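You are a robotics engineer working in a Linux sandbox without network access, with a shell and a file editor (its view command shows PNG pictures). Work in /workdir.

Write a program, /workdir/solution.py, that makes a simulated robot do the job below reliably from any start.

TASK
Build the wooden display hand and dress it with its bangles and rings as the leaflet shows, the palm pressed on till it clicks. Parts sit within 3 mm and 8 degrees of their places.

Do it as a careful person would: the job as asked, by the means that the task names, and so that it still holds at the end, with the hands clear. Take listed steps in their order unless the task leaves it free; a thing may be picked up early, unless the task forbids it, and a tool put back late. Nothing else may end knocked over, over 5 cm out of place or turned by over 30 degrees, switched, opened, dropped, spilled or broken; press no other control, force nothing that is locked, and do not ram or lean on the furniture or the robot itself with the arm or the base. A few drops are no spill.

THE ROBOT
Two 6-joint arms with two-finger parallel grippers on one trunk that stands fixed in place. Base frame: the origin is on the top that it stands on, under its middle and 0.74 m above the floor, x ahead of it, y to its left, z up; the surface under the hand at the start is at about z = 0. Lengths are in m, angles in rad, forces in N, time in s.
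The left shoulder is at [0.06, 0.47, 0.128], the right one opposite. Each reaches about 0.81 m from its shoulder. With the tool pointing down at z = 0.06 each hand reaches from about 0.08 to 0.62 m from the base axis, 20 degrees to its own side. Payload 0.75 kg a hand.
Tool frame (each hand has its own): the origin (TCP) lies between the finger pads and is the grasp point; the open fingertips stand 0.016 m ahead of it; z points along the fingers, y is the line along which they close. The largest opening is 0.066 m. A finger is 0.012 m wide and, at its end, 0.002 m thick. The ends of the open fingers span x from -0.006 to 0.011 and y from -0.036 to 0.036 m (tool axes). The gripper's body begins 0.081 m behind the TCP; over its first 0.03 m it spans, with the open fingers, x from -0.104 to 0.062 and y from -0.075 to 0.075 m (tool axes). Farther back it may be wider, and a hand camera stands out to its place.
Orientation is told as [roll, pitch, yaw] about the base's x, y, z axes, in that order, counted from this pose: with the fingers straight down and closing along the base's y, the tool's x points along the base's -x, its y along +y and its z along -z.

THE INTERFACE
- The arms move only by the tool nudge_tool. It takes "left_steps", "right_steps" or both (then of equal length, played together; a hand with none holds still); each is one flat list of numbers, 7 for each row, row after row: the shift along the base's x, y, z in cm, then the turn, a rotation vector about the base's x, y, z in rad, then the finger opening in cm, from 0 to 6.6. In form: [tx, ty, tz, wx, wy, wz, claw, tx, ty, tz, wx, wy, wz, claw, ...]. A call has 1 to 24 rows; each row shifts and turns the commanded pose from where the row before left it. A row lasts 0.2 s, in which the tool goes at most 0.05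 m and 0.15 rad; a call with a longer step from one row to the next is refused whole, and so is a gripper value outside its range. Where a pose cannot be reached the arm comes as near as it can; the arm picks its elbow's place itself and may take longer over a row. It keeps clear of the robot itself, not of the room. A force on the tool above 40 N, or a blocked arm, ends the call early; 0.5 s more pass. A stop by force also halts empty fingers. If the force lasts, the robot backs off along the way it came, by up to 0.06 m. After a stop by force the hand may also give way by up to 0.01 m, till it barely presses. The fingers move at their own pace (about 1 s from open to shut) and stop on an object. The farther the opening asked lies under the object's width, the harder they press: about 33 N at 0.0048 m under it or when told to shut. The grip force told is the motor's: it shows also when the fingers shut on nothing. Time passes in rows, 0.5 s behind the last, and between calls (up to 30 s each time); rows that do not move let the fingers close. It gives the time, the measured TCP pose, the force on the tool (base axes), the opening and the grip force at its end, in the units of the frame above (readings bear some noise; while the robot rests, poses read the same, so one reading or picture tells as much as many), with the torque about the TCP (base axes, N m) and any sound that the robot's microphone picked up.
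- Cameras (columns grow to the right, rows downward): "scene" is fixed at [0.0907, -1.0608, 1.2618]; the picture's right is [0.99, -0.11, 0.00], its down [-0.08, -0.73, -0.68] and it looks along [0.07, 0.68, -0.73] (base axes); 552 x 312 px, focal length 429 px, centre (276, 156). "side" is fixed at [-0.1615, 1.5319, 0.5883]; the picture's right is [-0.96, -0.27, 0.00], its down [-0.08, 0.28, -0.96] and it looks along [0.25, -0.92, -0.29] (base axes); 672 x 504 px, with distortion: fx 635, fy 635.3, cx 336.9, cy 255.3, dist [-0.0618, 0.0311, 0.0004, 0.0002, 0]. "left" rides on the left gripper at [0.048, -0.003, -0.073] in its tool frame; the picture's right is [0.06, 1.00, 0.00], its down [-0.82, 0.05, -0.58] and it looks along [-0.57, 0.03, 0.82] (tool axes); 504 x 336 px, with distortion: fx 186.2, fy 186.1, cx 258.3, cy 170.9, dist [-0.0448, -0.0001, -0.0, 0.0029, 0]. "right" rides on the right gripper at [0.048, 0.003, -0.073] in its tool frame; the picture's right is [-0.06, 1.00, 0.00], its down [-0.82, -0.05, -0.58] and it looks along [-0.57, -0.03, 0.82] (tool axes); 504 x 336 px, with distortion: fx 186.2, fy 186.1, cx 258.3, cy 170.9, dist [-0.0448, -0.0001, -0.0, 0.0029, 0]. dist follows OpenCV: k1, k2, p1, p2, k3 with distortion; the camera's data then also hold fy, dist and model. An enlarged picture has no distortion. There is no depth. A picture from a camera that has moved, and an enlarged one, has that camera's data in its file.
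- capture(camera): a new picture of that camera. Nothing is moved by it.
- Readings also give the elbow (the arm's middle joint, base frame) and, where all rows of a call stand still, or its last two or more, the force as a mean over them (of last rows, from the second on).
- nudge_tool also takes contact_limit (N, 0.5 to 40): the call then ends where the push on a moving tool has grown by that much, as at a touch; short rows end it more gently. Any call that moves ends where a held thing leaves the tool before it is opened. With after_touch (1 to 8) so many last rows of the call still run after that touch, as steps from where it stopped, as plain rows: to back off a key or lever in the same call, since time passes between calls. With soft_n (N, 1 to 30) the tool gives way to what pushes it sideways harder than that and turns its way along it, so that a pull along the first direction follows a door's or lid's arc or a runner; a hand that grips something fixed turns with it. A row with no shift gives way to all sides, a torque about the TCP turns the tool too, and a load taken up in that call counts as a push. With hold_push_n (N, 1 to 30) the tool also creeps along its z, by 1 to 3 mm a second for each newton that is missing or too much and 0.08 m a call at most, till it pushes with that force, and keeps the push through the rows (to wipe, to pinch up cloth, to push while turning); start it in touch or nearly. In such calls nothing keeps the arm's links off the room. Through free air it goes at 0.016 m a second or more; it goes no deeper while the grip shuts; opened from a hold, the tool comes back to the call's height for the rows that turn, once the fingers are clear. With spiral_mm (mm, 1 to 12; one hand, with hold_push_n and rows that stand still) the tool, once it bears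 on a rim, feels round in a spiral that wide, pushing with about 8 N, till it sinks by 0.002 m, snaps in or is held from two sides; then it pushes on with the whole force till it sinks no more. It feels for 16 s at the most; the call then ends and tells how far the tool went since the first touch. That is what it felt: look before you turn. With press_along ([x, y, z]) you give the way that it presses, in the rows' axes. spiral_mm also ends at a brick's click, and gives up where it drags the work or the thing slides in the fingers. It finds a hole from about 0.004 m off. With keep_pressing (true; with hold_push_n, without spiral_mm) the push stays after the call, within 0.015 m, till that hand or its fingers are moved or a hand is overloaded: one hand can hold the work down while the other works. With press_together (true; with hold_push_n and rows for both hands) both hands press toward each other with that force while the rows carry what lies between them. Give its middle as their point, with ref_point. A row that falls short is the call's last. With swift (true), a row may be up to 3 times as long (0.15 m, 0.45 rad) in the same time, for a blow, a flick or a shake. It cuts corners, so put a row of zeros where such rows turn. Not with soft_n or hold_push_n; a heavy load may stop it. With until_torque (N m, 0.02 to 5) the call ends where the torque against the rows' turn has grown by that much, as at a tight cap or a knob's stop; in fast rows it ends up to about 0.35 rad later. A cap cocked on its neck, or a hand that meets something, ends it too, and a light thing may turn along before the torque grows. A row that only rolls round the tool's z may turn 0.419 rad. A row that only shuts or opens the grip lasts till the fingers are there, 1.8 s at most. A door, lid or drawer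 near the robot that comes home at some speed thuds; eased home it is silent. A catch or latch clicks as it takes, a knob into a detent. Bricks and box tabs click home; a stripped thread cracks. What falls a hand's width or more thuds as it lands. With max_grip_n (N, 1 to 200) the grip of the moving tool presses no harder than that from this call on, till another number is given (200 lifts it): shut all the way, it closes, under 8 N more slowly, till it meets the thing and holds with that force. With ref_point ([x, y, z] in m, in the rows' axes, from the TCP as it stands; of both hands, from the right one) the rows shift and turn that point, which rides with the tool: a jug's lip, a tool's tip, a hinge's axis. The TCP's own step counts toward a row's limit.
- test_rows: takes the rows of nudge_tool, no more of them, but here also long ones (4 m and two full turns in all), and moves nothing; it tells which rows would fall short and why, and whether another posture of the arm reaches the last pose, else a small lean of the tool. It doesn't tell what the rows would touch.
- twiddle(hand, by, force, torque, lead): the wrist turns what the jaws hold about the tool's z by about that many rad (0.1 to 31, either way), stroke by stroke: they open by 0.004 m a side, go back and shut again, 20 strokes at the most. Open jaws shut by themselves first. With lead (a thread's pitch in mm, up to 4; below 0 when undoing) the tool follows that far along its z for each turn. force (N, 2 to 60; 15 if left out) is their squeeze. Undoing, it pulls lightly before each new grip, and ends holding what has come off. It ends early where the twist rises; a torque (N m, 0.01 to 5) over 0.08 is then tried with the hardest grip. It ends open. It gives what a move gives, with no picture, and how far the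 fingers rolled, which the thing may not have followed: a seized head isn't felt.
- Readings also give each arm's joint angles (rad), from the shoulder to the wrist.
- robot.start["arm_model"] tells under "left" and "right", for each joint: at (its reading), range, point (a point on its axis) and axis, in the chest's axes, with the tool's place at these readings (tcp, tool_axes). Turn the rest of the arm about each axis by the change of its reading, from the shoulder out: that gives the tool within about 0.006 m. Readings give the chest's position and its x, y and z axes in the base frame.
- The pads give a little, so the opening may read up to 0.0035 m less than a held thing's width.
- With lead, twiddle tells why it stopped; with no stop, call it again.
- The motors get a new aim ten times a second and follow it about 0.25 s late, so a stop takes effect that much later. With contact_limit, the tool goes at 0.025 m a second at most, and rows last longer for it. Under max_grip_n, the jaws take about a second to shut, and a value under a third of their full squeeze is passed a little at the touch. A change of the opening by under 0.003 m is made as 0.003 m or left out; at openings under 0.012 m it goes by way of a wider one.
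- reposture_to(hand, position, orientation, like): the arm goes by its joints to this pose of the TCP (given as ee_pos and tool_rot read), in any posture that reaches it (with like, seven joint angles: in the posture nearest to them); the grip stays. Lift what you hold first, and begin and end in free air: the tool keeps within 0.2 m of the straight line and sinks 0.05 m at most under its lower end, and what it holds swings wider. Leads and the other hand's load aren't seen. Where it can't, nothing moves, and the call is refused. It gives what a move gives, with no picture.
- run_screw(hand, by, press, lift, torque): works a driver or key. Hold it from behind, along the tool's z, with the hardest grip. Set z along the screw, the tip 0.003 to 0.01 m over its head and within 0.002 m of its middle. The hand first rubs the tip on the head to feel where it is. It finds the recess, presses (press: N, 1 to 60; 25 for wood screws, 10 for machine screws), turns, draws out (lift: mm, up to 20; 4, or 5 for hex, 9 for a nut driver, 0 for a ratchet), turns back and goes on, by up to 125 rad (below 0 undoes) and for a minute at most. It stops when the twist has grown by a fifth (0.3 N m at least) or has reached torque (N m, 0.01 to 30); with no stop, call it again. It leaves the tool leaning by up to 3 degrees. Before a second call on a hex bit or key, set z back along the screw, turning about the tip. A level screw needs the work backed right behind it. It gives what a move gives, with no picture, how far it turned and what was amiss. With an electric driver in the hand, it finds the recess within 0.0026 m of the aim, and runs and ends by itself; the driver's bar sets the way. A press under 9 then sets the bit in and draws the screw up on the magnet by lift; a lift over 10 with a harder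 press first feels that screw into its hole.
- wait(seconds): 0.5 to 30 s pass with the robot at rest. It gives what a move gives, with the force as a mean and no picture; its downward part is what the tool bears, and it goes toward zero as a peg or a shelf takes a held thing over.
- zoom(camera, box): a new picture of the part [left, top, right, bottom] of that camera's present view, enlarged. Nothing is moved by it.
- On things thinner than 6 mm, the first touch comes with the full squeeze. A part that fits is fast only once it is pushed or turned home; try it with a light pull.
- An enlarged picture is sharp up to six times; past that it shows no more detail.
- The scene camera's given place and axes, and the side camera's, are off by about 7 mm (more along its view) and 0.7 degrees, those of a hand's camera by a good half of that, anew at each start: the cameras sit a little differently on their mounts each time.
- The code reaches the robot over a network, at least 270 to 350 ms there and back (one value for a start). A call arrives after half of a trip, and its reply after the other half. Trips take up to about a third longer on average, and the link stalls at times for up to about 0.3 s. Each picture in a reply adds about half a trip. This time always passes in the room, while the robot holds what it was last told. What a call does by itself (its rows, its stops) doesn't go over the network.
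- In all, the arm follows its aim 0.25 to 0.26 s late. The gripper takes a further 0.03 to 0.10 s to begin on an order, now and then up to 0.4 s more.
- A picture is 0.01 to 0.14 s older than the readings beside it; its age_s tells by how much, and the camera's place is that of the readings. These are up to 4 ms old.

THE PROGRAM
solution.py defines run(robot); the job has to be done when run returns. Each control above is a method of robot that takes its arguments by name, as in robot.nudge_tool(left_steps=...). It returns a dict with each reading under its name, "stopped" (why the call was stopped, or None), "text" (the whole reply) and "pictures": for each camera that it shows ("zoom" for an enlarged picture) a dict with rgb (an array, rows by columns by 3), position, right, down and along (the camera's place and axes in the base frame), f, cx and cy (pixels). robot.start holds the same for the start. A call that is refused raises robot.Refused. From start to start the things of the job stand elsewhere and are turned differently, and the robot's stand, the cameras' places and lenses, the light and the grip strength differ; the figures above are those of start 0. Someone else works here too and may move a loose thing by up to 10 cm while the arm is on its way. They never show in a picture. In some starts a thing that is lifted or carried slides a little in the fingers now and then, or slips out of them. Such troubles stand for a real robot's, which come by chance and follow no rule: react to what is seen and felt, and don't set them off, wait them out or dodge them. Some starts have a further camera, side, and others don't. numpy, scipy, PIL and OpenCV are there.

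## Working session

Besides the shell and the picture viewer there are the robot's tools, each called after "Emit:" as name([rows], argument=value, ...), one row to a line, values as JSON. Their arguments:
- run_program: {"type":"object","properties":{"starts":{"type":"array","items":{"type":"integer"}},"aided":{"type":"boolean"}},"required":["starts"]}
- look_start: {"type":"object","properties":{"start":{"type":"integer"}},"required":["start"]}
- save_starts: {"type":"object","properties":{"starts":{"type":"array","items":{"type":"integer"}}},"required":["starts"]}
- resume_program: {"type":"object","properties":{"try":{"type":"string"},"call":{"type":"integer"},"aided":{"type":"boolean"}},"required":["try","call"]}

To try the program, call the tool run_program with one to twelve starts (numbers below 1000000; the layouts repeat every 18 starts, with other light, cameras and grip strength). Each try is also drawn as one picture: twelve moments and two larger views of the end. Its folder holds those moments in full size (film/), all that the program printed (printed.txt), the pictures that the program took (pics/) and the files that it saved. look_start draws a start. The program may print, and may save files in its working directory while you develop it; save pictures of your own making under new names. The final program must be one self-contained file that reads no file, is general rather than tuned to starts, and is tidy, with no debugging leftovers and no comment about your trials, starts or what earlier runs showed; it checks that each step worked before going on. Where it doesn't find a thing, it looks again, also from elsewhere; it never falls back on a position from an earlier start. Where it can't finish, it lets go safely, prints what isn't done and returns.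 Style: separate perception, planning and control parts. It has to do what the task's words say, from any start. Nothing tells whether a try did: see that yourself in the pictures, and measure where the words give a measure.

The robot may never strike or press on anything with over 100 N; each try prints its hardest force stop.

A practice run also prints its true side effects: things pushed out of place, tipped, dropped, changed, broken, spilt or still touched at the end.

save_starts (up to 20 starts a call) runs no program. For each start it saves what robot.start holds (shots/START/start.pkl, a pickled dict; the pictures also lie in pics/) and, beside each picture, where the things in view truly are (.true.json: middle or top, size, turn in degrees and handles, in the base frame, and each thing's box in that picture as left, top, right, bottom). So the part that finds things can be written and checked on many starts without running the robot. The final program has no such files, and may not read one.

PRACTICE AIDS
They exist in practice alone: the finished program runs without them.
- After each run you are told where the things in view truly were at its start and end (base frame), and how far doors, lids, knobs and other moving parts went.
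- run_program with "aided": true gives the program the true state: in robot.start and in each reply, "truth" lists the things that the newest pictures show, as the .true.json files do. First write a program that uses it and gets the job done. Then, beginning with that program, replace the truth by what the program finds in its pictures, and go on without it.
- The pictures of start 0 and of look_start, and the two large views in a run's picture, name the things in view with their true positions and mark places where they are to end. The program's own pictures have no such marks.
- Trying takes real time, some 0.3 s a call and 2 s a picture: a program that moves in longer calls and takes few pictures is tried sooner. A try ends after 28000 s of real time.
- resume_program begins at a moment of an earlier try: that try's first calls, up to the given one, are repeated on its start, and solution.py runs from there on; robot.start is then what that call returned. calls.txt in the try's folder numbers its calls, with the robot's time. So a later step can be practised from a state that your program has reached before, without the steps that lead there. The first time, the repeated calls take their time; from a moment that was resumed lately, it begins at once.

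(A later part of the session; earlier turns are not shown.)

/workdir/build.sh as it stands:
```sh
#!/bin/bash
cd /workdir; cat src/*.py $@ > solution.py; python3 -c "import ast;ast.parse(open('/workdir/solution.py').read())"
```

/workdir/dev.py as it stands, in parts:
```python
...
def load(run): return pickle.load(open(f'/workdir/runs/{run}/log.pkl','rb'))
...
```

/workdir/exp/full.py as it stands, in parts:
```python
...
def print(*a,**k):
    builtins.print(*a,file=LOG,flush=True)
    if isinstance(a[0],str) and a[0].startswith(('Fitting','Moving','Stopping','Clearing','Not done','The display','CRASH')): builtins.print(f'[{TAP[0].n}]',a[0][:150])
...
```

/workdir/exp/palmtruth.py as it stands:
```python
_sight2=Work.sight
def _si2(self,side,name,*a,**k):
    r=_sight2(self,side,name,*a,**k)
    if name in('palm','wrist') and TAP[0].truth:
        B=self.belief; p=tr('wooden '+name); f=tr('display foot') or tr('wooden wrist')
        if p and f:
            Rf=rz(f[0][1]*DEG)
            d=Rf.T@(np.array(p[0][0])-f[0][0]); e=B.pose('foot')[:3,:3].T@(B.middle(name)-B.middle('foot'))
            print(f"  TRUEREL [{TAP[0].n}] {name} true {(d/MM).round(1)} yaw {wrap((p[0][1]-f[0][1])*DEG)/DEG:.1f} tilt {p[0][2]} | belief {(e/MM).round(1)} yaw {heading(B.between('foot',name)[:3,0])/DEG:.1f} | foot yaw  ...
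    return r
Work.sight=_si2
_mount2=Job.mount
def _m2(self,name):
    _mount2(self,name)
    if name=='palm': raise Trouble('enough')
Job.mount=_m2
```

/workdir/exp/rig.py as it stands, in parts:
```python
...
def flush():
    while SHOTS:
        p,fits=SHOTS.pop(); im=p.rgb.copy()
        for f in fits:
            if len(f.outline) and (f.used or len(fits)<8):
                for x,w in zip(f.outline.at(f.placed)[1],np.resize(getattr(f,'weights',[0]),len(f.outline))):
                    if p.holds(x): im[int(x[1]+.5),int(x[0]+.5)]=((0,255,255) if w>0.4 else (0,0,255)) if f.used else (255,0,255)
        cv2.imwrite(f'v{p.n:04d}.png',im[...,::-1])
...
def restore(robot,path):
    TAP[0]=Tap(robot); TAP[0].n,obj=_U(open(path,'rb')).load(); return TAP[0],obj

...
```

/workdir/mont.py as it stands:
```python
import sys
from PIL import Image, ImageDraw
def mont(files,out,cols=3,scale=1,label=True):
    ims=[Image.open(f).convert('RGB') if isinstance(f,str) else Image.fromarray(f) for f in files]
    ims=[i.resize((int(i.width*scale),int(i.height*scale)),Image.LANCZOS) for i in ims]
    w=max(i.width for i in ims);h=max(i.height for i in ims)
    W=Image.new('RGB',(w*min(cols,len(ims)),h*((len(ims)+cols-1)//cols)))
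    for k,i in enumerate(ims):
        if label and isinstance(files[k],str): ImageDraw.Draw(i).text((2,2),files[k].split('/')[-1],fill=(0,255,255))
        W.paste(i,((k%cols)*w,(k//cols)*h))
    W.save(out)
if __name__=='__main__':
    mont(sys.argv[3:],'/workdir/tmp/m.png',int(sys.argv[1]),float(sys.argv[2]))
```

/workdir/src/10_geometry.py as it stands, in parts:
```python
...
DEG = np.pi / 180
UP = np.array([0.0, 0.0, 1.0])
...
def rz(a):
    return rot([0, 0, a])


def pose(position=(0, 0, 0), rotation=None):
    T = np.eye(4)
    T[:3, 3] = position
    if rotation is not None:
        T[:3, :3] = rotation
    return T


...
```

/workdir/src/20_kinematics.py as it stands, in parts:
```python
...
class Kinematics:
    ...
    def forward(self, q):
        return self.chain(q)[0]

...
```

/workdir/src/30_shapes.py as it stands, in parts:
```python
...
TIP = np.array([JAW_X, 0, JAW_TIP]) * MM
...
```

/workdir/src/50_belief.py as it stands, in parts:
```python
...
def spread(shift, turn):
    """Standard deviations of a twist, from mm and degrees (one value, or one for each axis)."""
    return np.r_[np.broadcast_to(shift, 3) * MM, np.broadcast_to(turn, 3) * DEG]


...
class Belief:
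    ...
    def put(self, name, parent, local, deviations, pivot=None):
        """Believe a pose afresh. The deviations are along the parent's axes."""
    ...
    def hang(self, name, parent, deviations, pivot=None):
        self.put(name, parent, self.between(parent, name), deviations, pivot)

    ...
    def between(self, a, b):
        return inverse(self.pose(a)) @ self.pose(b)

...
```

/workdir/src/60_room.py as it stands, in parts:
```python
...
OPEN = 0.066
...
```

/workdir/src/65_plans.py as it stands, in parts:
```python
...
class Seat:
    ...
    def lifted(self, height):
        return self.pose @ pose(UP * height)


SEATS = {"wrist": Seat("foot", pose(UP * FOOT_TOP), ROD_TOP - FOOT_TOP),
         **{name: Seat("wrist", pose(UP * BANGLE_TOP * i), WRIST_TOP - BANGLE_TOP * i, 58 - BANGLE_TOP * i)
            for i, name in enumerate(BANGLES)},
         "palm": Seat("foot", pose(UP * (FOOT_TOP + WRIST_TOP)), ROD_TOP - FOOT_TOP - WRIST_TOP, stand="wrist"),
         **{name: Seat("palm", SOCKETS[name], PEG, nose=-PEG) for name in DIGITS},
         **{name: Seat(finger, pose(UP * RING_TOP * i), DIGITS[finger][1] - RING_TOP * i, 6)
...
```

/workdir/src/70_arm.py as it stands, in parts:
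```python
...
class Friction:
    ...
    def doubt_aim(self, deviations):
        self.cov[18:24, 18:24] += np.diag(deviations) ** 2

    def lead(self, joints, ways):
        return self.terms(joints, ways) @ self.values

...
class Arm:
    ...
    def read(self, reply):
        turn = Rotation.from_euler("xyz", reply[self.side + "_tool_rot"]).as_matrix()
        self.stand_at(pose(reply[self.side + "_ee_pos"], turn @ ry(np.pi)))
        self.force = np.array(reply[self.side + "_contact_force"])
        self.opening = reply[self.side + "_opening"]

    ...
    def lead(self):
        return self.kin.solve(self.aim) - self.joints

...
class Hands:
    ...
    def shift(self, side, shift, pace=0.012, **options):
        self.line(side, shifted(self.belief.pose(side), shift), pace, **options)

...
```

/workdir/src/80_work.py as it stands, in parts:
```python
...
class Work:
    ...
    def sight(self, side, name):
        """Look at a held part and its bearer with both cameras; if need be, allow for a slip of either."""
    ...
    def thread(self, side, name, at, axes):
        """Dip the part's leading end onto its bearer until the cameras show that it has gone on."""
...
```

```bash
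cd /workdir && ./build.sh && cmp solution.py bak/solution045.py; for s in 409 427 445; do echo == $s; grep -E "TRUEREL.*palm|OFFSET palm" runs/046_start$s/log.txt | cut -c1-170; done; grep -n "PALM\b\|ROD_TOP\|SEATS = " src/30_shapes.py src/65_plans.py | head
```

```text
== 409
  OFFSET palm before [-0.4 -0.  51.6] now [-1.9  1.6 51.1] tilt 0.3 entry 25
  TRUEREL [287] palm true [-16.5   1.2 131. ] yaw -1.0 tilt 1 | belief [-15.8   2.1 132.5] yaw -0.8 | foot yaw true 170.0 belief 169.1
  OFFSET palm before [ 0.4 -0.  30.4] now [ 0.2  0.3 29.9] tilt 0.4 entry 25
  TRUEREL [290] palm true [-15.1  -0.6 110. ] yaw 0.0 tilt 1 | belief [-13.8  -0.  111.2] yaw -0.0 | foot yaw true 170.0 belief 169.2
  OFFSET palm before [ 0.4 -0.3 19.2] now [-0.2  0.1 19. ] tilt 2.1 entry 25
  TRUEREL [294] palm true [-15.9  -1.8  99. ] yaw 0.0 tilt 3 | belief [-14.9  -1.3 100.1] yaw 0.1 | foot yaw true 170.0 belief 169.1
  OFFSET palm before [ 0.7 -0.5  2.8] now [0.2 0.7 2.5] tilt 0.7 entry 25
  TRUEREL [297] palm true [-15.1  -0.6  83. ] yaw 0.0 tilt 1 | belief [-14.1   0.4  83.7] yaw 0.2 | foot yaw true 170.0 belief 169.1
  OFFSET palm before [0.3 0.1 2.5] now [0.3 1.  2.3] tilt 0.8 entry 25
  TRUEREL [300] palm true [-15.1  -0.6  83. ] yaw 0.0 tilt 1 | belief [-14.1   0.8  83.4] yaw -0.0 | foot yaw true 170.0 belief 169.0
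  OFFSET palm before [-0.1  0.2  1.8] now [0.3 1.  2.2] tilt 0.8 entry 25
  TRUEREL [303] palm true [-15.1  -0.6  83. ] yaw 0.0 tilt 1 | belief [-14.    0.7  83.4] yaw 0.2 | foot yaw true 170.0 belief 169.0
== 427
  OFFSET palm before [ 2.   1.2 50.1] now [ 5.3  3.1 49. ] tilt 0.5 entry 25
  TRUEREL [285] palm true [-10.4   0.5 130. ] yaw 0.0 tilt 0 | belief [ -8.9   2.8 130.2] yaw 1.0 | foot yaw true 166.0 belief 164.8
  OFFSET palm before [ 1.3  1.2 29.6] now [ 1.2  2.  28.8] tilt 0.5 entry 25
  TRUEREL [288] palm true [-14.3  -0.5 110. ] yaw -1.0 tilt 0 | belief [-12.8   1.6 110.1] yaw 0.3 | foot yaw true 166.0 belief 164.8
  OFFSET palm before [ 1.4  1.1 18.4] now [ 1.2  0.1 17.8] tilt 1.0 entry 25
  TRUEREL [294] palm true [-15.   -1.7  99. ] yaw -1.0 tilt 1 | belief [-13.3   0.2  98.9] yaw -0.3 | foot yaw true 166.0 belief 164.8
  OFFSET palm before [ 1.6 -0.4  0.8] now [1.6 0.8 1.2] tilt 1.0 entry 25
  TRUEREL [297] palm true [-15.3  -0.7  83. ] yaw 0.0 tilt 1 | belief [-13.1   0.8  82.3] yaw 0.4 | foot yaw true 166.0 belief 164.8
  OFFSET palm before [ 1.5 -0.3  0.2] now [1.5 1.2 1. ] tilt 1.2 entry 25
  TRUEREL [300] palm true [-15.   -1.7  83. ] yaw 0.0 tilt 2 | belief [-13.2   0.9  82.1] yaw 0.5 | foot yaw true 166.0 belief 164.8
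  OFFSET palm before [ 0.5 -1.3 -1.3] now [2.  2.4 0.7] tilt 3.0 entry 25
  TRUEREL [303] palm true [-16.   -1.9  82. ] yaw 0.0 tilt 3 | belief [-13.7   0.7  81.5] yaw 0.7 | foot yaw true 166.0 belief 164.8
== 445
  OFFSET palm before [-1.4  1.6 50.8] now [-0.8  4.9 50.8] tilt 7.2 entry 25
  TRUEREL [263] palm true [-15.    0.7 131. ] yaw -5.0 tilt 7 | belief [-13.9   0.3 132.2] yaw -4.6 | foot yaw true 89.0 belief 87.6
  OFFSET palm before [-0. -0. 30.] now [ 0.7  1.4 29.8] tilt 0.5 entry 25
  TRUEREL [266] palm true [-14.    1.8 110. ] yaw 0.0 tilt 1 | belief [-12.9   1.1 111.2] yaw 0.2 | foot yaw true 89.0 belief 87.6
  OFFSET palm before [ 0.5  0.2 24.4] now [ 1.2  1.3 24.4] tilt 0.4 entry 25
  TRUEREL [275] palm true [-13.    1.8 105. ] yaw 0.0 tilt 1 | belief [-12.3   1.1 105.9] yaw 0.4 | foot yaw true 89.0 belief 87.5
  OFFSET palm before [ 0.   1.4 18. ] now [ 0.7 -0.9 18. ] tilt 2.0 entry 25
  TRUEREL [278] palm true [-13.    0.8  99. ] yaw -2.0 tilt 2 | belief [-11.7   0.1  99.7] yaw -1.3 | foot yaw true 89.0 belief 87.5
  OFFSET palm before [ 0.3 -1.3  2.2] now [ 1.  -0.1  2. ] tilt 0.4 entry 25
  TRUEREL [281] palm true [-14.    0.8  83. ] yaw 0.0 tilt 1 | belief [-13.1  -0.1  83.3] yaw 0.1 | foot yaw true 89.0 belief 87.6
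  OFFSET palm before [ 0.2 -1.   1.8] now [ 1.3 -0.4  2. ] tilt 1.1 entry 25
  TRUEREL [284] palm true [-15.    0.7  82. ] yaw 0.0 tilt 1 | belief [-13.4  -0.1  83.1] yaw 0.0 | foot yaw true 89.0 belief 87.7
  OFFSET palm before [ 0.3 -1.   1.6] now [ 1.3 -0.4  2. ] tilt 1.3 entry 25
  TRUEREL [287] palm true [-15.    0.7  82. ] yaw 0.0 tilt 1 | belief [-13.5  -0.3  83. ] yaw -0.1 | foot yaw true 89.0 belief 87.8
src/30_shapes.py:83:FOOT_TOP, ROD_TOP, WRIST_TOP, BANGLE_TOP, RING_TOP = 20, 120, 75.4, 15, 9
src/30_shapes.py:116:             bar([(6, 2.5, FOOT_TOP), (6, 2.5, ROD_TOP - 4.5), (4.5, 1, ROD_TOP), (0, 0, ROD_TOP)]),
src/30_shapes.py:123:PALM = palm_shape()
src/65_plans.py:62:SEATS = {"wrist": Seat("foot", pose(UP * FOOT_TOP), ROD_TOP - FOOT_TOP),
src/65_plans.py:65:         "palm": Seat("foot", pose(UP * (FOOT_TOP + WRIST_TOP)), ROD_TOP - FOOT_TOP - WRIST_TOP, stand="wrist"),
```

```bash
cd /workdir && for d in runs/02[5-9]_* runs/03[02]_* ; do [ -f $d/log.txt ] && echo -n "$(basename $d | sed 's/_start/:/') $(awk '/===== palm/{f=1} /DONE palm/{f=0} f&&/thread.dip rows/{n++} END{print n+0}' $d/log.txt); "; done; echo; sed -n 1,157p src/30_shapes.py | grep -n -A22 "^FOOT\|^ROD" | head -70
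```

```text
025:108 1; 025:110 1; 025:111 1; 025:113 1; 025:114 2; 025:115 1; 025:118 1; 025:119 1; 026:120 1; 026:122 1; 026:124 1; 026:125 3; 026:127 2; 026:130 1; 026:134 1; 026:136 1; 027:12 0; 027:14 0; 027:8 0; 028:12 0; 028:14 0; 029:125 1; 029:126 1; 029:130 1; 029:134 1; 030:1 0; 030:114 0; 030:115 0; 030:130 0; 030:134 0; 032:145 1; 032:148 1; 032:152 1; 032:154 1; 032:158 1; 032:161 1; 032:2001 1; 032:3002 1; 032:4003 1; 032:5004 0; 032:6005 1; 032:7006 1; 
83:FOOT_TOP, ROD_TOP, WRIST_TOP, BANGLE_TOP, RING_TOP = 20, 120, 75.4, 15, 9
84-SOCKETS = {"thumb": pose((-63.7, 0, 60.8), ry(-24.5 * DEG)), "index": pose((-34.5, 0, 89)),
85-           "middle": pose((-11.5, 0, 92)), "third": pose((11.5, 0, 89)), "little": pose((34.5, 0, 86))}
86-DIGITS = {"thumb": (10, 50, [0.5]), "index": (7.9, 66, [0.41, 0.7]), "middle": (7.9, 80, [0.41, 0.7]),
87-          "third": (7.9, 66, [0.41, 0.7]), "little": (7, 50, [0.41, 0.7])}
88-
89-
90-def digit_shape(radius, length, joints):
91-    """A finger with its origin where the peg meets the body."""
92-    profile = [(0, -PEG), (3, -PEG), (4, 1 - PEG), (4, 0), (radius, 0)]
93-    for joint in joints:
94-        r, z = radius * (1 - 0.07 * joint), joint * length
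95-        profile += [(r, z - 0.035 * length), (0.86 * r, z - 0.015 * length), (0.86 * r, z + 0.015 * length),
96-                    (r - 0.1, z + 0.035 * length)]
97-    profile += [(radius * r, length - radius * z) for r, z in
98-                ((0.91, 1.1), (0.83, 0.68), (0.65, 0.3), (0.35, 0), (0, 0))]
99-    return Shape(lathe(profile, 16))
100-
101-
102-def palm_shape():
103-    body = np.array([oval(*s) for s in ((0, 0, 0), (20.8, 18.8, 0), (35.7, 16, 26), (45, 13, 50), (46.5, 12, 72),
104-                                        (0, 0, 72))])
105-    slot = bar([(0, 0, 3), (6.5, 3, 3), (6.5, 3, -0.05), (7.5, 4, -0.05)])
--
115:FOOT = Shape(lathe([(0, 0), (66, 0), (66, FOOT_TOP - 1), (65, FOOT_TOP), (0, FOOT_TOP)], 64),
116-             bar([(6, 2.5, FOOT_TOP), (6, 2.5, ROD_TOP - 4.5), (4.5, 1, ROD_TOP), (0, 0, ROD_TOP)]),
117-             bar([(25.5, 8.3, 20.6), (25.5, 8.3, 20.9), (0, 0, 20.9)]) + (0, -50.2, 0))
118-WRIST = Shape(lathe([(7, 1), (7, 0), (28.5, 0), (28.5, 40), (27.5, 50), (25.5, 60), (21, WRIST_TOP),
119-                     (7, WRIST_TOP), (7, 1)], 40))
120-BANGLE = Shape(lathe([(30.2, 1), (30.2, 0), (33.6, 0), (34.5, 4), (34.5, 11), (33.6, BANGLE_TOP),
121-                      (30.2, BANGLE_TOP), (30.2, 1)], 48))
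122-RING = Shape(lathe([(8.9, 1), (8.9, 0), (11.3, 0), (11.3, RING_TOP), (8.9, RING_TOP), (8.9, 1)]))
123-PALM = palm_shape()
124-BOARD_HOLES = [(x, 33.5, 22) for x in (-86, -43, 0, 43, 86)]
125-BOARD_POSTS = [(x, -25.5, 18) for x in (-70, 0, 70)]
126-BOARD = Shape(block(110, 52.5, 0, 5), block(110, 19, 5, 22)[1:] + (0, 33.5, 0),
127-              *[lathe([(10.5, -13), (10.5, 0), (7.5, 0), (7.5, 6), (0, 6)]) + p for p in BOARD_POSTS])
128-LEAFLET_FACE = pose((0, -95, 0), rx(-27 * DEG))
129-LEAFLET = Shape(apply(LEAFLET_FACE, block(210, 1, 0, 297)))
130-CASE = Shape(block(80, 55, 35, 70))
131-DIGIT_SHAPES = {name: digit_shape(*size) for name, size in DIGITS.items()}
132-JAW_TIP, JAW_X = 16, 4.1
133-TIP = np.array([JAW_X, 0, JAW_TIP]) * MM
134-
135-
136-def jaw_section(back):
137-    """Least and greatest x, inner face and thickness of a jaw, this far behind its tip."""
```

```bash
cd /workdir && cat src/20_kinematics.py && sed -n 1,30p dev.py && ls runs/045_start409/pics | sed -n 200,206p && python3 -c "
import json,glob
f=sorted(glob.glob('runs/045_start409/pics/*.json'))[100]; print(f,json.load(open(f)))"
```

```text
# ======================================================================================
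# Kinematics
# ======================================================================================


class Kinematics:
    """One arm: waist, shoulder, elbow, forearm roll, wrist bend, tool roll."""

    def __init__(self, model, chest):
        used = [0, 1, 3, 4, 5, 6]
        points = np.array(model["point"])[used]
        mirror = np.sign(model["axis"][0][2])
        self.shoulder = points[1] + chest
        upper = points[2] - points[1]
        at = np.array(model["at"])[used] * (mirror, 1, 1, mirror, 1, mirror)
        self.upper = norm(upper)
        self.fore = norm(points[4] - points[2])
        self.hand = norm(np.array(model["tcp"]) - points[4])
        self.crank = np.arctan2(upper @ rz(at[0])[:, 0], upper[2]) - at[1]
        self.low, self.high = np.array(model["range"])[used].T + np.array([[0.06], [-0.06]])
        self.low[2] = self.crank + 0.25
        self.low[4] = 0.2

    def chain(self, q):
        """Tool pose, a point on each joint's axis, and the axes."""
        waist = rz(q[0])
        elbow = self.shoulder + waist @ ry(q[1] + self.crank)[:, 2] * self.upper
        forearm = waist @ ry(q[1] + q[2]) @ rz(q[3])
        wrist = elbow + forearm[:, 2] * self.fore
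        tool = forearm @ ry(q[4]) @ rz(q[5])
        points = np.array([self.shoulder, self.shoulder, elbow, wrist, wrist, wrist])
        axes = np.array([UP, waist[:, 1], waist[:, 1], forearm[:, 2], forearm[:, 1], tool[:, 2]])
        return pose(wrist + tool[:, 2] * self.hand, tool), points, axes

    def forward(self, q):
        return self.chain(q)[0]

    def jacobian(self, q):
        T, points, axes = self.chain(q)
        return np.hstack([np.cross(axes, T[:3, 3] - points), axes]).T

    def burden(self, q, pull=(0, 0, 0)):
        """About the torque on each joint from the arm's weight and from the force that the hand pulls with."""
        T, points, axes = self.chain(q)
        forces = ((8 * UP, points[1:3].mean(0), 2), (7.5 * UP, points[2:4].mean(0), 4),
                  (6.5 * UP, points[3] + T[:3, 2] * 0.075, 6), (pull, T[:3, 3], 6))
        return sum((np.cross(force, at - points) * axes).sum(1) * (np.arange(6) < n) for force, at, n in forces)

    def solve(self, T):
        """Joint angles for a tool pose, whatever the joints' ranges."""
        reach = T[:3, 3] - T[:3, 2] * self.hand - self.shoulder
        a, b, d = self.upper, self.fore, norm(reach)
        bend = np.arccos(np.clip((d * d - a * a - b * b) / (2 * a * b), -1, 1))
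        lean = np.arctan2(norm(reach[:2]), reach[2]) - np.arctan2(b * np.sin(bend), a + b * np.cos(bend))
        waist = heading(reach)
        W = (rz(waist) @ ry(lean + bend)).T @ T[:3, :3]
        return np.array([waist, lean - self.crank, bend + self.crank, np.arctan2(W[1, 2], W[0, 2]),
                         np.arccos(np.clip(W[2, 2], -1, 1)), np.arctan2(W[2, 1], -W[2, 0])])

    def margin(self, q):
        """How far the joints are inside their ranges, and the wrist is from the waist's axis."""
        out = self.upper * np.sin(q[1] + self.crank) + self.fore * np.sin(q[1] + q[2])
        return min((q - self.low).min(), (self.high - q).min(), 8 * (out - 0.085))


import glob,pickle,sys,time
for _f in sorted(glob.glob('/workdir/src/*.py')): exec(compile(open(_f).read(),_f,'exec'))
from mont import mont
np.set_printoptions(precision=3,suppress=True,linewidth=170)
def show(ims,cols=3,scale=1): mont(list(ims),'/workdir/tmp/m.png',cols,scale)
def load(run): return pickle.load(open(f'/workdir/runs/{run}/log.pkl','rb'))
import json
def loadpic(path):
    p=json.load(open(path+'.json')); p={k:(np.array(v) if isinstance(v,list) else v) for k,v in p.items()}
    p['rgb']=cv2.imread(path+'.png')[...,::-1].copy(); return p
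def proj(p,P):
    d=np.asarray(P)-p['position']; z=d@p['along']
    return np.stack([p['f']*(d@p['right'])/z+p['cx'],p['f']*(d@p['down'])/z+p['cy']],-1)
def rectify(p,O,U,V,ur,vr,s=8,grid=5,gain=1.0,pf=None):
    u=np.arange(ur[0]*s,ur[1]*s)/s; v=np.arange(vr[1]*s,vr[0]*s,-1)/s
    P=np.array(O)+u[None,:,None]*MM*np.array(U)+v[:,None,None]*MM*np.array(V)
    m=(pf(P) if pf else proj(p,P)).astype(np.float32)
    im=np.clip(cv2.remap(p['rgb'],m[...,0],m[...,1],cv2.INTER_CUBIC)*gain,0,255).astype(np.uint8)
    for a in range(int(np.ceil(ur[0]/grid))*grid,ur[1],grid):
        for b in range(int(np.ceil(vr[0]/grid))*grid,vr[1],grid):
            cv2.circle(im,(int((a-ur[0])*s),int((vr[1]-b)*s)),1,(0,0,255) if a%10 or b%10 else (0,255,255),-1)
            if a==0 and b%10==0: cv2.putText(im,str(b),(0,int((vr[1]-b)*s)+4),0,0.4,(0,255,0))
            if b==0 and a%10==0: cv2.putText(im,str(a),(int((a-ur[0])*s)-6,im.shape[0]-3),0,0.4,(0,255,0))
    return im
def truth_scene(truth):
    S=[]
    for t in truth:
        n=t['name']; C=np.array(t['centre']); R=rz(t['yaw']*DEG)@rx(t['tilt']*DEG)
        sh={'display foot':FOOT,'wooden wrist':WRIST,'resin bangle':BANGLE,'band ring':RING,'wooden palm':PALM,'peg board':BOARD,'wooden thumb':DIGIT_SHAPES['thumb'],'medium wooden finger':DIGIT_SHAPES['index'],'long wooden finger':DIGIT_SHAPES['middle'],'short wooden finger':DIGIT_SHAPES['little']}.get(n)
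        if sh is None: continue
323_zoom.png
326_zoom.json
326_zoom.png
327_zoom.json
327_zoom.png
334_zoom.json
334_zoom.png
runs/045_start409/pics/326_zoom.json {'position': [0.3908, 0.0118, 0.1888], 'right': [-0.3127, -0.2212, 0.9237], 'down': [-0.2754, 0.9518, 0.1347], 'along': [-0.9091, -0.2122, -0.3585], 'f': 303.7, 'cx': 106.0, 'cy': 315.3, 'age_s': 0.025}
```

```bash
cd /workdir && python3 - <<'EOF'
c=[l.split() for l in open('runs/045_start409/calls.txt')]
s=''
for x in c[255:600]:
    s+={'nudge_tool':'n','zoom':'Z','capture':'C'}.get(x[3],'?')
    if int(x[0])%50==0: s+=f'({x[0]})'
print(s)
EOF
sed -n 40,175p src/65_plans.py
```

```text
ZnnnnnnnnnnZnnnZZnZZnnZZnZZnZZnnnnnnZZnZZnZZn(300)nnnnnnnnZZnZZnnnnnnnZZnZZnZZnnnZZnZZnZZnnnnnnnZZnZ(350)ZnZZnnnnZZnZZnnnnZZnZZnnZZnZZnZZnnnnZZnZZnnnZZnZZn(400)ZZnnnZZnZZnZZnnnnZZnZZnZZnnZZnZZnZZnnnnZZnZZnnnnnn(450)ZZnZZnnnnnZZnZZnZZnnnnnnZZnZZnZZnnZZnZZnZZnnnnnZZn(500)ZZnZZnnnZZnZZnZZnnnnZZnZZnZZnnnnnnnnnZZnZZnnnnZZnZ(550)ZnnnZZnZZnnnnZZnZZnZZnZZnnZnnZnnnnnnnnnZnCZnZnnnnn(600)
        return [Grasp((0, y, 5.5 + 3 * lean), axes, 0, 22, 4.8, 200, merit)
                for y in (32.1, -32.1) for axes, lean, merit in tilted((-15, 0, 15, 30, 45), 10)]
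    if name in DIGITS:
        radius, length, _ = DIGITS[name]
        height = length * (0.65 if name == "little" else 0.55)  # On a finger the tips close between two knuckles.
        return [Grasp((0, 0, height), axes, 4.5, 2 * radius + 14, 1.92 * radius, 200, merit)
                for axes, _, merit in tilted((0, 15, 30, 45, 60, 75, 90, 110, 130), 30)]
    return [Grasp((0, 0, 1.8 + 4 * lean), axes, 0, 33, 22.6, 18, merit)
            for axes, lean, merit in tilted((0, 10, 20, 30, 40, 50, 60), 20)]


class Seat:
    """A part's place on its bearer. Heights above it, in mm: where the two first meet, and where to let go."""

    def __init__(self, bearer, place, entry, release=0.0, nose=0.0, stand=None):
        self.bearer, self.stand, self.pose = bearer, stand or bearer, in_metres(place)
        self.entry, self.release, self.nose = entry * MM, release * MM, UP * nose * MM

    def lifted(self, height):
        return self.pose @ pose(UP * height)


SEATS = {"wrist": Seat("foot", pose(UP * FOOT_TOP), ROD_TOP - FOOT_TOP),
         **{name: Seat("wrist", pose(UP * BANGLE_TOP * i), WRIST_TOP - BANGLE_TOP * i, 58 - BANGLE_TOP * i)
            for i, name in enumerate(BANGLES)},
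         "palm": Seat("foot", pose(UP * (FOOT_TOP + WRIST_TOP)), ROD_TOP - FOOT_TOP - WRIST_TOP, stand="wrist"),
         **{name: Seat("palm", SOCKETS[name], PEG, nose=-PEG) for name in DIGITS},
         **{name: Seat(finger, pose(UP * RING_TOP * i), DIGITS[finger][1] - RING_TOP * i, 6)
            for name, finger, i in RINGS}}
PRESS_POINTS = {"palm": np.array([-5, 0, 92]) * MM, **{name: UP * size[1] * MM for name, size in DIGITS.items()}}
HOVER = 0.03


def seat_offset(belief, name):
    """Where a part's leading end is in the frame of its seat, and by how much the part leans there."""
    seat = SEATS[name]
    T = inverse(seat.pose) @ belief.between(seat.bearer, name)
    return apply(T, seat.nose) - seat.nose, angle_between(T[:3, 2], UP)


def turns(name):
    return TURNS[:1] if name in ("palm", "foot") else TURNS


def ease(kin, poses, spare):
    """How well the joints follow a run of tool poses; minus infinity if they cannot."""
    joints = np.array([kin.solve(T) for T in poses])
    margin = min(kin.margin(q) for q in joints)
    if margin < spare or np.abs(np.diff(joints, axis=0)).max(initial=0) > 1:
        return -np.inf
    return 1.5 * np.sqrt(min(margin, 0.45) / 0.45) - np.abs(joints[0]) @ (0, 0, 0, 0.15, 0, 0.06)


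def best_of(room, options, spare=0.04):
    """Of (merit, tool poses, choice), the rating and the choice that the arm manages best."""
    rated = [(merit + ease(room.kin, poses, spare), poses, choice) for merit, poses, choice in options]
    best = (-np.inf, None)
    for rating, poses, choice in sorted(rated, key=lambda option: -option[0]):
        if rating <= best[0]:
            break
        clear = min(room.clearance(room.kin.solve(T), True) for T in poses)
        rating -= 1.5 * max(1 - clear / 0.025, 0)
        if clear > min(0.006, spare) and rating > best[0]:
            best = (rating, choice)
    return best


class Planner:
    """Chooses the hand, the grasp and the way onto the seat."""

    def __init__(self, belief):
        self.belief = belief
        self.failed = []

    def seat_poses(self, name, hold, bearer=None):
        """Tool poses over the seat, at the release and drawn back, for a tool pose in the part's frame."""
        seat = SEATS[name]
        bearer = self.belief.pose(seat.bearer) if bearer is None else bearer
        over, down = (bearer @ seat.lifted(height) @ hold for height in (seat.entry + HOVER, seat.release))
        return [over, down, down @ STAND_OFF]

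    def seating(self, side, name, hold, width, spare):
        """Rating and turn of a held part on its seat."""
        room = Room(self.belief, side, width + 0.004, [name, "wrist"] if name in BANGLES else [name], True)
        return best_of(room, [(0, self.seat_poses(name, turn @ hold), turn) for turn in turns(name)], spare)

    def picking(self, side, name, grasp, spare):
        """Rating and tool pose, in the part's frame, for taking it from where it is."""
        options, part = [], self.belief.pose(name)
        for turn in turns(name):
            T = part @ turn @ grasp.pose
            misses = sum(norm(step_between(T, other) * (20, 20, 20, 1, 1, 1)) < 0.3 for other in self.failed)
            if T[2, 2] < 0:
                poses = [T @ STAND_OFF, T, shifted(T, UP * 0.05)]
                options.append((grasp.merit - 0.3 * misses, poses, turn @ grasp.pose))
        return best_of(Room(self.belief, side, grasp.opening, [name], True), options, spare)

    def fetching(self, name):
        """Rating, and the side, grasp and tool pose in the part's frame that serve best for taking and seating."""
        best, choice = -np.inf, None
        for spare in (0.1, 0.03, 0.0):
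            for side in self.belief.arms:
                for grasp in sorted(grasps(name), key=lambda grasp: -grasp.merit):
                    rating, hold = self.picking(side, name, grasp, spare) if grasp.merit + 3 > best else (-np.inf, None)
                    if rating + 1.5 > best:
                        rating += self.seating(side, name, grasp.pose, grasp.width, spare)[0]
                        if rating > best:
                            best, choice = rating, (side, grasp, hold)
            if choice:
                break
        return best, choice

    def taking(self, name):
        """The side, grasp and tool pose in the part's frame that serve best for taking alone."""
        options = [(*self.picking(side, name, grasp, 0.0), side, grasp)
                   for side in self.belief.arms for grasp in grasps(name)]
        _, hold, side, grasp = max(options, key=lambda option: option[0])
        return None if hold is None else (side, grasp, hold)

    def release(self, side, name):
        """The widest opening, up to 3 cm more, at which the jaws keep clear of all that is around the held part."""
        joints = self.belief.true_joints(side)
        openings = np.minimum(self.belief.arms[side].opening + np.arange(8, 33, 4) * MM, OPEN)
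        clear = [Room(self.belief, side, opening, [name]).clearance(joints, True) for opening in openings]
        return openings[np.minimum.accumulate(clear) >= min(clear[0] - 1e-4, 0.022)][-1]

    def pressing(self, name, point):
        """Side and tool pose, in the part's frame, that set the shut fingertips on a point of it."""
        choices = []
        for side in self.belief.arms:
            options = []
            for tilt in (0, 12, 24, 36):
                for turn in TURNS:
                    hold = pose(point, turn[:3, :3] @ tool_axes(0, tilt * DEG)) @ pose(-TIP)
                    poses = [self.belief.pose(name) @ shifted(hold, UP * h) for h in (0.04, 0.004)]
                    options.append((-tilt / 60, poses, (side, hold)))
```

```bash
cd /workdir && cat > solution.py <<'EOF'
def run(robot):
    for cam in ("left","scene"):
        r=robot.capture(camera=cam)
        print([(t['name'],t['centre'],t['yaw'],t['tilt']) for t in r['truth'] if any(k in t['name'] for k in('palm','foot','wrist'))])
    r=robot.wait(seconds=0.5)
    print(r['text'])
EOF
```

```text
(no output)
```

Emit:
resume_program(try="045_start409", call=368, aided=true)

```text
start 409: the program ran to its end; ended at 568 s after 3 calls; force stops 0; side effects: show palm is still touched; picture: runs/047_start409/film.png
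truly, at the start (base frame, m): display foot middle [0.219, -0.151, 0.06], turned 1.0 degrees; wooden wrist middle [0.404, -0.333, 0.038], turned 21.0 degrees; resin bangle middle [0.286, -0.348, 0.008], turned 167.0 degrees; resin bangle middle [0.426, -0.04, 0.008], turned 63.0 degrees; resin bangle middle [0.413, -0.438, 0.008], turned 59.0 degrees; wooden thumb middle [0.256, 0.3, 0.009], turned 168.0 degrees; medium wooden finger middle [0.24, 0.243, 0.049], turned -102.0 degrees; long wooden finger middle [0.222, 0.159, 0.056], turned -102.0 degrees; medium wooden finger middle [0.205, 0.074, 0.049], turned -102.0 degrees; short wooden finger middle [0.231, 0.201, 0.041], turned -102.0 degrees; band ring middle [0.165, 0.17, 0.023], turned -102.0 degrees; band ring middle [0.151, 0.102, 0.023], turned -102.0 degrees; band ring middle [0.179, 0.239, 0.023], turned -102.0 degrees; wooden palm middle [0.437, -0.21, 0.015], turned -169.0 degrees; leaflet middle [0.566, 0.247, 0.133], turned -80.0 degrees; peg board middle [0.19, 0.165, 0.012], turned -102.0 degrees
truly, at the end (base frame, m): display foot middle [0.257, -0.085, 0.06], turned 168.0 degrees; wooden wrist middle [0.257, -0.084, 0.058], turned 75.0 degrees; resin bangle middle [0.256, -0.084, 0.028], turned 108.0 degrees; resin bangle middle [0.256, -0.085, 0.043], turned 9.0 degrees; resin bangle middle [0.256, -0.084, 0.058], turned 28.0 degrees; wooden thumb middle [0.256, 0.3, 0.009], turned 168.0 degrees; medium wooden finger middle [0.24, 0.243, 0.049], turned -102.0 degrees; long wooden finger middle [0.222, 0.159, 0.056], turned -102.0 degrees; medium wooden finger middle [0.205, 0.074, 0.049], turned -102.0 degrees; short wooden finger middle [0.231, 0.201, 0.041], turned -102.0 degrees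; band ring middle [0.165, 0.17, 0.023], turned -102.0 degrees; band ring middle [0.151, 0.102, 0.023], turned -102.0 degrees; band ring middle [0.179, 0.239, 0.023], turned -102.0 degrees; wooden palm middle [0.273, -0.084, 0.198], turned 167.0 degrees; peg board middle [0.19, 0.165, 0.012], turned -102.0 degrees; leaflet middle [0.566, 0.247, 0.133], turned -80.0 degrees
[('display foot', [0.257, -0.085, 0.06], 168.0, 0), ('wooden wrist', [0.257, -0.084, 0.058], 75.0, 0), ('wooden palm', [0.273, -0.084, 0.197], 167.0, 1)]
[('display foot', [0.257, -0.085, 0.06], 168.0, 0), ('wooden wrist', [0.257, -0.084, 0.058], 75.0, 0), ('wooden palm', [0.273, -0.084, 0.197], 167.0, 1)]
time: 568.0
left_ee_pos: [0.3116, -0.0071, 0.1616]
left_tool_rot: [1.211, 0.159, 2.416]
left_contact_force: [9.1, -8.6, -1.8]
left_mean force: [9.19, -7.78, -1.95]
left_torque: [0.07, 0.06, -0.2]
left_opening: 0.0658
left_grip_force: 0.0
left_joint angles: [0.731, 0.588, 0.0, 1.372, 1.262, 1.381, 2.623]
left_elbow: [0.221, 0.326, 0.345]
right_ee_pos: [0.3145, -0.0958, 0.2103]
right_tool_rot: [0.97, -1.148, 0.845]
right_contact_force: [2.5, 0.9, -6.2]
right_mean force: [2.7, 0.88, -5.89]
right_torque: [0.07, 0.01, 0.12]
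right_opening: 0.0217
right_grip_force: 32.1
right_joint angles: [0.545, 0.162, 0.0, 1.963, 1.501, 1.232, -1.73]
right_elbow: [0.152, -0.4142, 0.4151]
chest position: [0.0001, -0.0, 0.128]
chest axes: [[1.0, 0.0, 0.0], [0.0, 1.0, 0.0], [0.0, 0.0, 1.0]]
head pan, tilt: [-0.002, 1.049]
```

```bash
cd /workdir && ./build.sh && cmp solution.py bak/solution045.py && echo restored
```

```text
restored
```

```bash
cd /workdir && ls runs/046_start409/state* && cat > exp/stuck.py <<'EOF'
def run(robot):
    import glob
    f=sorted(glob.glob('/workdir/runs/046_start409/state*.pkl'),key=lambda f:int(f.split('state')[1][:-4]))[-1]
    robot,job=restore(robot,f); job.troubles=(Trouble,robot.Refused)
    B=job.belief
    r=robot.wait(seconds=0.5)
    for s,a in job.arms.items():
        a.read(r); a.claw=0 if s=='right' else OPEN
        a.aim=a.kin.forward(a.joints+a.friction.lead(a.joints,np.zeros(6))); a.friction.doubt_aim(spread(7,1.5))
    B.put('foot',None,pose((.257,-.085,0),rz(168*DEG)),spread((2,2,.2),(.1,.1,1)))
    B.put('palm',None,pose((.2585,-.081,.120),rz(167*DEG)),spread(1,1))
    B.hang('palm','right',spread(2.5,2.5),TIP); job.work.origins['palm']=(None,np.eye(4))
    try:
        job.hands.shift('right',UP*0.025,0.005)
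        for d in ((0,0.012,0),(0.012,0,0.01),(0,-0.012,-0.01),(-0.012,0,0)): job.hands.shift('right',np.array(d),0.005)
        for i in range(3): job.work.sight('right','palm')
        seat=SEATS['palm']
        at=lambda h:B.pose('foot')@seat.lifted(h)@B.between('palm','right')
        for k in range(3):
            try: job.work.thread('right','palm',at,B.pose('foot')[:3,:3]); print('ON')
            except Trouble as t: print('FAILED',t)
            job.hands.shift('right',UP*0.025,0.004,free=False); job.work.sight('right','palm')
    except Exception as e: builtins.print(traceback.format_exc())
    finally: flush()
EOF
./build.sh exp/rig.py exp/full.py exp/palmtruth.py exp/stuck.py
```

```text
runs/046_start409/state109.pkl
runs/046_start409/state152.pkl
runs/046_start409/state193.pkl
runs/046_start409/state233.pkl
runs/046_start409/state269.pkl
```

Emit:
resume_program(try="045_start409", call=368, aided=true)

```text
start 409: the program ran to its end; ended at 580 s after 12 calls; force stops 0; side effects: show palm is still touched; picture: runs/048_start409/film.png
truly, at the start (base frame, m): display foot middle [0.219, -0.151, 0.06], turned 1.0 degrees; wooden wrist middle [0.404, -0.333, 0.038], turned 21.0 degrees; resin bangle middle [0.286, -0.348, 0.008], turned 167.0 degrees; resin bangle middle [0.426, -0.04, 0.008], turned 63.0 degrees; resin bangle middle [0.413, -0.438, 0.008], turned 59.0 degrees; wooden thumb middle [0.256, 0.3, 0.009], turned 168.0 degrees; medium wooden finger middle [0.24, 0.243, 0.049], turned -102.0 degrees; long wooden finger middle [0.222, 0.159, 0.056], turned -102.0 degrees; medium wooden finger middle [0.205, 0.074, 0.049], turned -102.0 degrees; short wooden finger middle [0.231, 0.201, 0.041], turned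 -102.0 degrees; band ring middle [0.165, 0.17, 0.023], turned -102.0 degrees; band ring middle [0.151, 0.102, 0.023], turned -102.0 degrees; band ring middle [0.179, 0.239, 0.023], turned -102.0 degrees; wooden palm middle [0.437, -0.21, 0.015], turned -169.0 degrees; leaflet middle [0.566, 0.247, 0.133], turned -80.0 degrees; peg board middle [0.19, 0.165, 0.012], turned -102.0 degrees
truly, at the end (base frame, m): display foot middle [0.257, -0.085, 0.06], turned 168.0 degrees; wooden wrist middle [0.257, -0.084, 0.058], turned 75.0 degrees; resin bangle middle [0.256, -0.084, 0.028], turned 108.0 degrees; resin bangle middle [0.256, -0.085, 0.043], turned 9.0 degrees; resin bangle middle [0.256, -0.084, 0.058], turned 28.0 degrees; wooden thumb middle [0.256, 0.3, 0.009], turned 168.0 degrees; medium wooden finger middle [0.24, 0.243, 0.049], turned -102.0 degrees; long wooden finger middle [0.222, 0.159, 0.056], turned -102.0 degrees; medium wooden finger middle [0.205, 0.074, 0.049], turned -102.0 degrees; short wooden finger middle [0.231, 0.201, 0.041], turned -102.0 degrees; band ring middle [0.165, 0.17, 0.023], turned -102.0 degrees; band ring middle [0.151, 0.102, 0.023], turned -102.0 degrees; band ring middle [0.179, 0.239, 0.023], turned -102.0 degrees; wooden palm middle [0.273, -0.083, 0.232], turned 167.0 degrees; peg board middle [0.19, 0.165, 0.012], turned -102.0 degrees; leaflet middle [0.566, 0.247, 0.133], turned -80.0 degrees
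Traceback (most recent call last):
  File "solution.py", line 2576, in run
    for i in range(3): job.work.sight('right','palm')
                       ~~~~~~~~~~~~~~^^^^^^^^^^^^^^^^
  File "solution.py", line 2547, in _si2
    r=_sight2(self,side,name,*a,**k)
  File "solution.py", line 2492, in _si
    o0=seat_offset(self.belief,name); r=_sight(self,side,name,*a,**k); o=seat_offset(self.belief,name)
                                        ~~~~~~^^^^^^^^^^^^^^^^^^^^^^^
  File "solution.py", line 2143, in sight
    raise Trouble(f"the {seat.bearer if part else name} could not be made out")
<run_path>.Trouble: the palm could not be made out
```

```bash
cd /workdir && ./build.sh && cmp solution.py bak/solution045.py && echo restored; grep -E "TRUEREL|OFFSET|^ON|FAILED|dip rows|wiggle" runs/048_start409/log.txt | cut -c1-125 | head -90
```

```text
restored
```

```bash
cd /workdir && cut -c1-150 runs/048_start409/log.txt | head -30; python3 mont.py 2 1 runs/048_start409/v0007.png runs/048_start409/v0008.png; sed -n 1,179p src/50_belief.py
```

```text
  [271] 569s r shift.line rows 6 F [-0.4 -0.1 -8.3] lead [  0 -18   1   2   0  -2] op 21.7
  [272] 571s r shift.line rows 4 F [-7.6 -6.6 -2.1] lead [ 2 21 -4 10 -3 -2] op 21.7
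  [273] 573s r shift.line rows 5 F [-10.1  -5.4  -2.7] lead [-5 20 -2  5  2  0] op 21.7
  [274] 574s r shift.line rows 5 F [10.   7.7 -1.6] lead [ -3 -18  14   6   1  -4] op 21.7
  [275] 576s r shift.line rows 4 F [10.5  4.6 -1.8] lead [  4 -15  14   8  -6  -7] op 21.7
    [276] l foot: NO sup 1.00 sh 0.13 sur 1.7 d [-3.1 -0.3  2. ] -> [257. -85.   0.] [  0.   0. 168.]
    [276] l wrist: ok sup 0.98 sh 0.50 sur 1.0 d [-2.5  1.7  1.5] -> [ 0.1 -1.5 20.6] [-0.   0.1  2.8]
    [276] l palm: NO sup 0.14 sh 0.88 sur 3.3 d [ -2.5 -13.4  -9.2] -> [107.4  28.8  54.8] [-68.  -77.4  31.4]
    [277] r palm: NO sup 0.18 sh 0.75 sur 1.5 d [-2.4 -3.9 -1.8] -> [107.4  28.8  54.8] [-68.  -77.4  31.4]
    [276] l palm: NO sup 0.14 sh 0.88 sur 3.3 d [ -2.5 -13.4  -9.2] -> [107.4  28.8  54.8] [-68.  -77.4  31.4]
    [278] l foot: NO sup 1.00 sh 0.13 sur 2.3 d [ 0.7 -1.1 -0.1] -> [257.7 -85.8   0. ] [ -0.  -0. 168.]
    [278] l wrist: ok sup 1.00 sh 0.46 sur 0.2 d [-0.  -0.   0.1] -> [ 0.1 -1.5 20.6] [-0.   0.1  2.8]
    [278] l palm: NO sup 0.19 sh 0.88 sur 4.1 d [-14.9  16.9  -4.6] -> [107.4  28.8  54.8] [-68.  -77.4  31.4]
    [279] r palm: NO sup 0.34 sh 0.68 sur 6.4 d [ 2.6 13.6 20.7] -> [107.4  28.8  54.8] [-68.  -77.4  31.4]
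    [278] l palm: NO sup 0.19 sh 0.88 sur 4.1 d [-14.9  16.9  -4.6] -> [107.4  28.8  54.8] [-68.  -77.4  31.4]
    [280] l foot: NO sup 1.00 sh 0.13 sur 2.2 d [ 0.7 -1.1 -0.2] -> [257.7 -85.8   0. ] [ -0.  -0. 168.]
    [280] l wrist: ok sup 1.00 sh 0.46 sur 0.2 d [-0.1 -0.   0. ] -> [ 0.1 -1.5 20.6] [-0.   0.1  2.8]
    [280] l palm: NO sup 0.45 sh 0.95 sur 4.1 d [16.  15.1 34.7] -> [107.4  28.8  54.8] [-68.  -77.4  31.4]
    [281] r palm: NO sup 0.41 sh 0.76 sur 4.3 d [13.9 -0.4 37.4] -> [107.4  28.8  54.8] [-68.  -77.4  31.4]
    [280] l palm: NO sup 0.45 sh 0.95 sur 4.1 d [16.  15.1 34.7] -> [107.4  28.8  54.8] [-68.  -77.4  31.4]
# ======================================================================================
# Perception: what is believed about the arms, the cameras and the things
# ======================================================================================


def spread(shift, turn):
    """Standard deviations of a twist, from mm and degrees (one value, or one for each axis)."""
    return np.r_[np.broadcast_to(shift, 3) * MM, np.broadcast_to(turn, 3) * DEG]


def adjoint(T):
    R = T[:3, :3]
    return np.block([[R, np.cross(T[:3, 3], R.T).T], [np.zeros((3, 3)), R]])


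class Belief:
    """A Kalman filter over the joints' errors and a tree of poses that hangs on the table and the hands."""

    OFFSET = np.array([1, 1, 1, 3, 3, 2]) * DEG
    GIVE = np.array([0, 2, 3, 15, 15, 0]) * 1e-3
    SLACK = np.array([2, 2.5, 3, 6, 6, 4]) * 1e-3

    def __init__(self, arms):
        self.arms = arms
        self.cov = np.zeros((0, 0))
        self.spans, self.parents, self.locals = {}, {}, {}
        self.missing = []
        self.errors = {side: np.zeros(18) for side in arms}
        self.joints = {side: arm.joints for side, arm in arms.items()}
        for side in arms:
            self.grow(side, np.r_[self.OFFSET, self.GIVE, self.SLACK])

    def __contains__(self, name):
        """Whether the place of a thing, and of all that it rests on, is known."""
        known = name in self.locals and name not in self.missing
        return known and (self.parents[name] not in KIT or self.parents[name] in self)

    def grow(self, name, deviations):
        n = len(self.cov)
        self.spans[name] = span = slice(n, n + len(deviations))
        self.cov = np.pad(self.cov, (0, len(deviations)))
        self.cov[span, span] = np.diag(deviations ** 2)

    def things(self):
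        return [name for name in self.locals if name in KIT and name in self]

    def lacks_parts(self):
        return any(name not in SCENERY for name in self.missing)

    def root(self, name):
        """The hand that a thing hangs on, or None."""
        while name in self.locals:
            name = self.parents[name]
        return name

    def bearers(self, name):
        """All that a thing rests on or hangs from, the lowest first."""
        parent = self.parents.get(name)
        return [] if parent is None else [*self.bearers(parent), parent]

    def resting_on(self, bearer):
        return [name for name in self.things() if bearer in self.bearers(name)]

    def put(self, name, parent, local, deviations, pivot=None):
        """Believe a pose afresh. The deviations are along the parent's axes."""
        if name not in self.spans:
            self.grow(name, np.zeros(6))
        self.cov[self.spans[name]] = 0
        self.cov[:, self.spans[name]] = 0
        self.parents[name], self.locals[name] = parent, local
        self.loosen(name, deviations, pivot)

    def loosen(self, name, deviations, pivot=None):
        """The thing may have moved this much, turning about a point of its parent."""
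        local, span = self.locals[name], self.spans[name]
        A = adjoint(inverse(local) @ pose(local[:3, 3] if pivot is None else pivot))
        self.cov[span, span] += A @ np.diag(deviations ** 2) @ A.T

    def hang(self, name, parent, deviations, pivot=None):
        self.put(name, parent, self.between(parent, name), deviations, pivot)

    def supposing(self, name, place):
        """A belief to plan with, in which a thing rests on the table at another place."""
        other = copy(self)
        other.locals, other.parents = {**self.locals, name: place}, {**self.parents, name: None}
        return other

    def turn(self, name, angle):
        """Turn a thing about its own axis and keep what is known of its place."""
        change, span = pose((0, 0, 0), rz(angle)), self.spans[name]
        A = adjoint(inverse(change))
        self.locals[name] = self.locals[name] @ change
        self.cov[span] = A @ self.cov[span]
        self.cov[:, span] = self.cov[:, span] @ A.T

    def rename(self, old, new):
        """Deal the same names out anew."""
        for table in (self.spans, self.parents, self.locals):
            table.update(dict(zip(new, [table[name] for name in old])))

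    def error_map(self, side, joints):
        """Joint errors are an offset, a bend under the arm's weight and slack that changes with the posture."""
        return np.hstack([np.eye(6), np.diag(self.arms[side].kin.burden(joints)), np.eye(6)])

    def joint_error(self, side, joints):
        return self.error_map(side, joints) @ self.errors[side]

    def true_joints(self, side):
        joints = self.arms[side].joints
        return joints + self.joint_error(side, joints)

    def pose(self, name):
        if name is None:
            return np.eye(4)
        if name in self.arms:
            return self.arms[name].kin.forward(self.true_joints(name))
        return self.pose(self.parents[name]) @ self.locals[name]

    def between(self, a, b):
        return inverse(self.pose(a)) @ self.pose(b)

    def middle(self, name):
        return apply(self.pose(name), KIT[name].shape.middle)

    def motion(self, name):
        """How each unknown moves a frame, as a twist in the base frame."""
        J = np.zeros((6, len(self.cov)))
        while name in self.locals:
            J[:, self.spans[name]] = adjoint(self.pose(name))
            name = self.parents[name]
        if name is not None:
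            _, points, axes = self.arms[name].kin.chain(self.true_joints(name))
            screws = np.c_[np.cross(points, axes), axes].T
            J[:, self.spans[name]] = screws @ self.error_map(name, self.arms[name].joints)
        return J

    def relative(self, a, b):
        return adjoint(inverse(self.pose(b))) @ (self.motion(b) - self.motion(a))

    def doubt(self, a, b):
        """Covariance of b's pose as seen from a, in b's frame."""
        J = self.relative(a, b)
        return J @ self.cov @ J.T

    def unsettle(self):
        """Trust less what has been learnt so far."""
        for side in self.arms:
            self.cov[self.spans[side], self.spans[side]] += np.diag(np.r_[self.OFFSET, self.GIVE, self.SLACK] / 4) ** 2
        for name in self.things():
            if self.parents[name] is None:
                self.loosen(name, spread((3, 3, 0), (0, 0, 1)))

    def age(self):
        """Let the slack change by as much as the arms have moved."""
        for side, arm in self.arms.items():
            moved = np.abs(arm.joints - self.joints[side]).max()
            self.joints[side] = arm.joints
            keep = np.exp(-moved / 0.6)
            span = slice(self.spans[side].stop - 6, self.spans[side].stop)
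            self.errors[side] = self.errors[side] * np.r_[np.ones(12), np.full(6, keep)]
            self.cov[span] *= keep
            self.cov[:, span] *= keep
            self.cov[span, span] += np.diag((1 - keep ** 2) * self.SLACK ** 2 + 0.4e-3 ** 2)

    def absorb(self, name, fit):
        """Take in what a fit tells about a thing's pose in a camera."""
        camera, change = fit.picture.camera, np.zeros(len(self.cov))
        errors, locals_ = dict(self.errors), dict(self.locals)
        for _ in range(2):
            J = self.relative(camera, name)
            gap = pose_twist(inverse(self.between(camera, name)) @ fit.placed) + J @ change
            gain = self.cov @ J.T @ np.linalg.inv(np.eye(6) + fit.information @ J @ self.cov @ J.T)
            change = gain @ (fit.pull + fit.information @ gap)
            self.errors = {k: v + change[self.spans[k]] for k, v in errors.items()}
            self.locals = {k: v @ twist_pose(change[self.spans[k]]) for k, v in locals_.items()}
        self.cov = self.cov - gain @ fit.information @ J @ self.cov
        self.cov = (self.cov + self.cov.T) / 2

Traceback (most recent call last):
  File "/workdir/mont.py", line 13, in <module>
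    mont(sys.argv[3:],'/workdir/tmp/m.png',int(sys.argv[1]),float(sys.argv[2]))
    ~~~~^^^^^^^^^^^^^^^^^^^^^^^^^^^^^^^^^^^^^^^^^^^^^^^^^^^^^^^^^^^^^^^^^^^^^^^
  File "/workdir/mont.py", line 4, in mont
    ims=[Image.open(f).convert('RGB') if isinstance(f,str) else Image.fromarray(f) for f in files]
         ~~~~~~~~~~^^^
FileNotFoundError: [Errno 2] No such file or directory: 'runs/048_start409/v0007.png'
```

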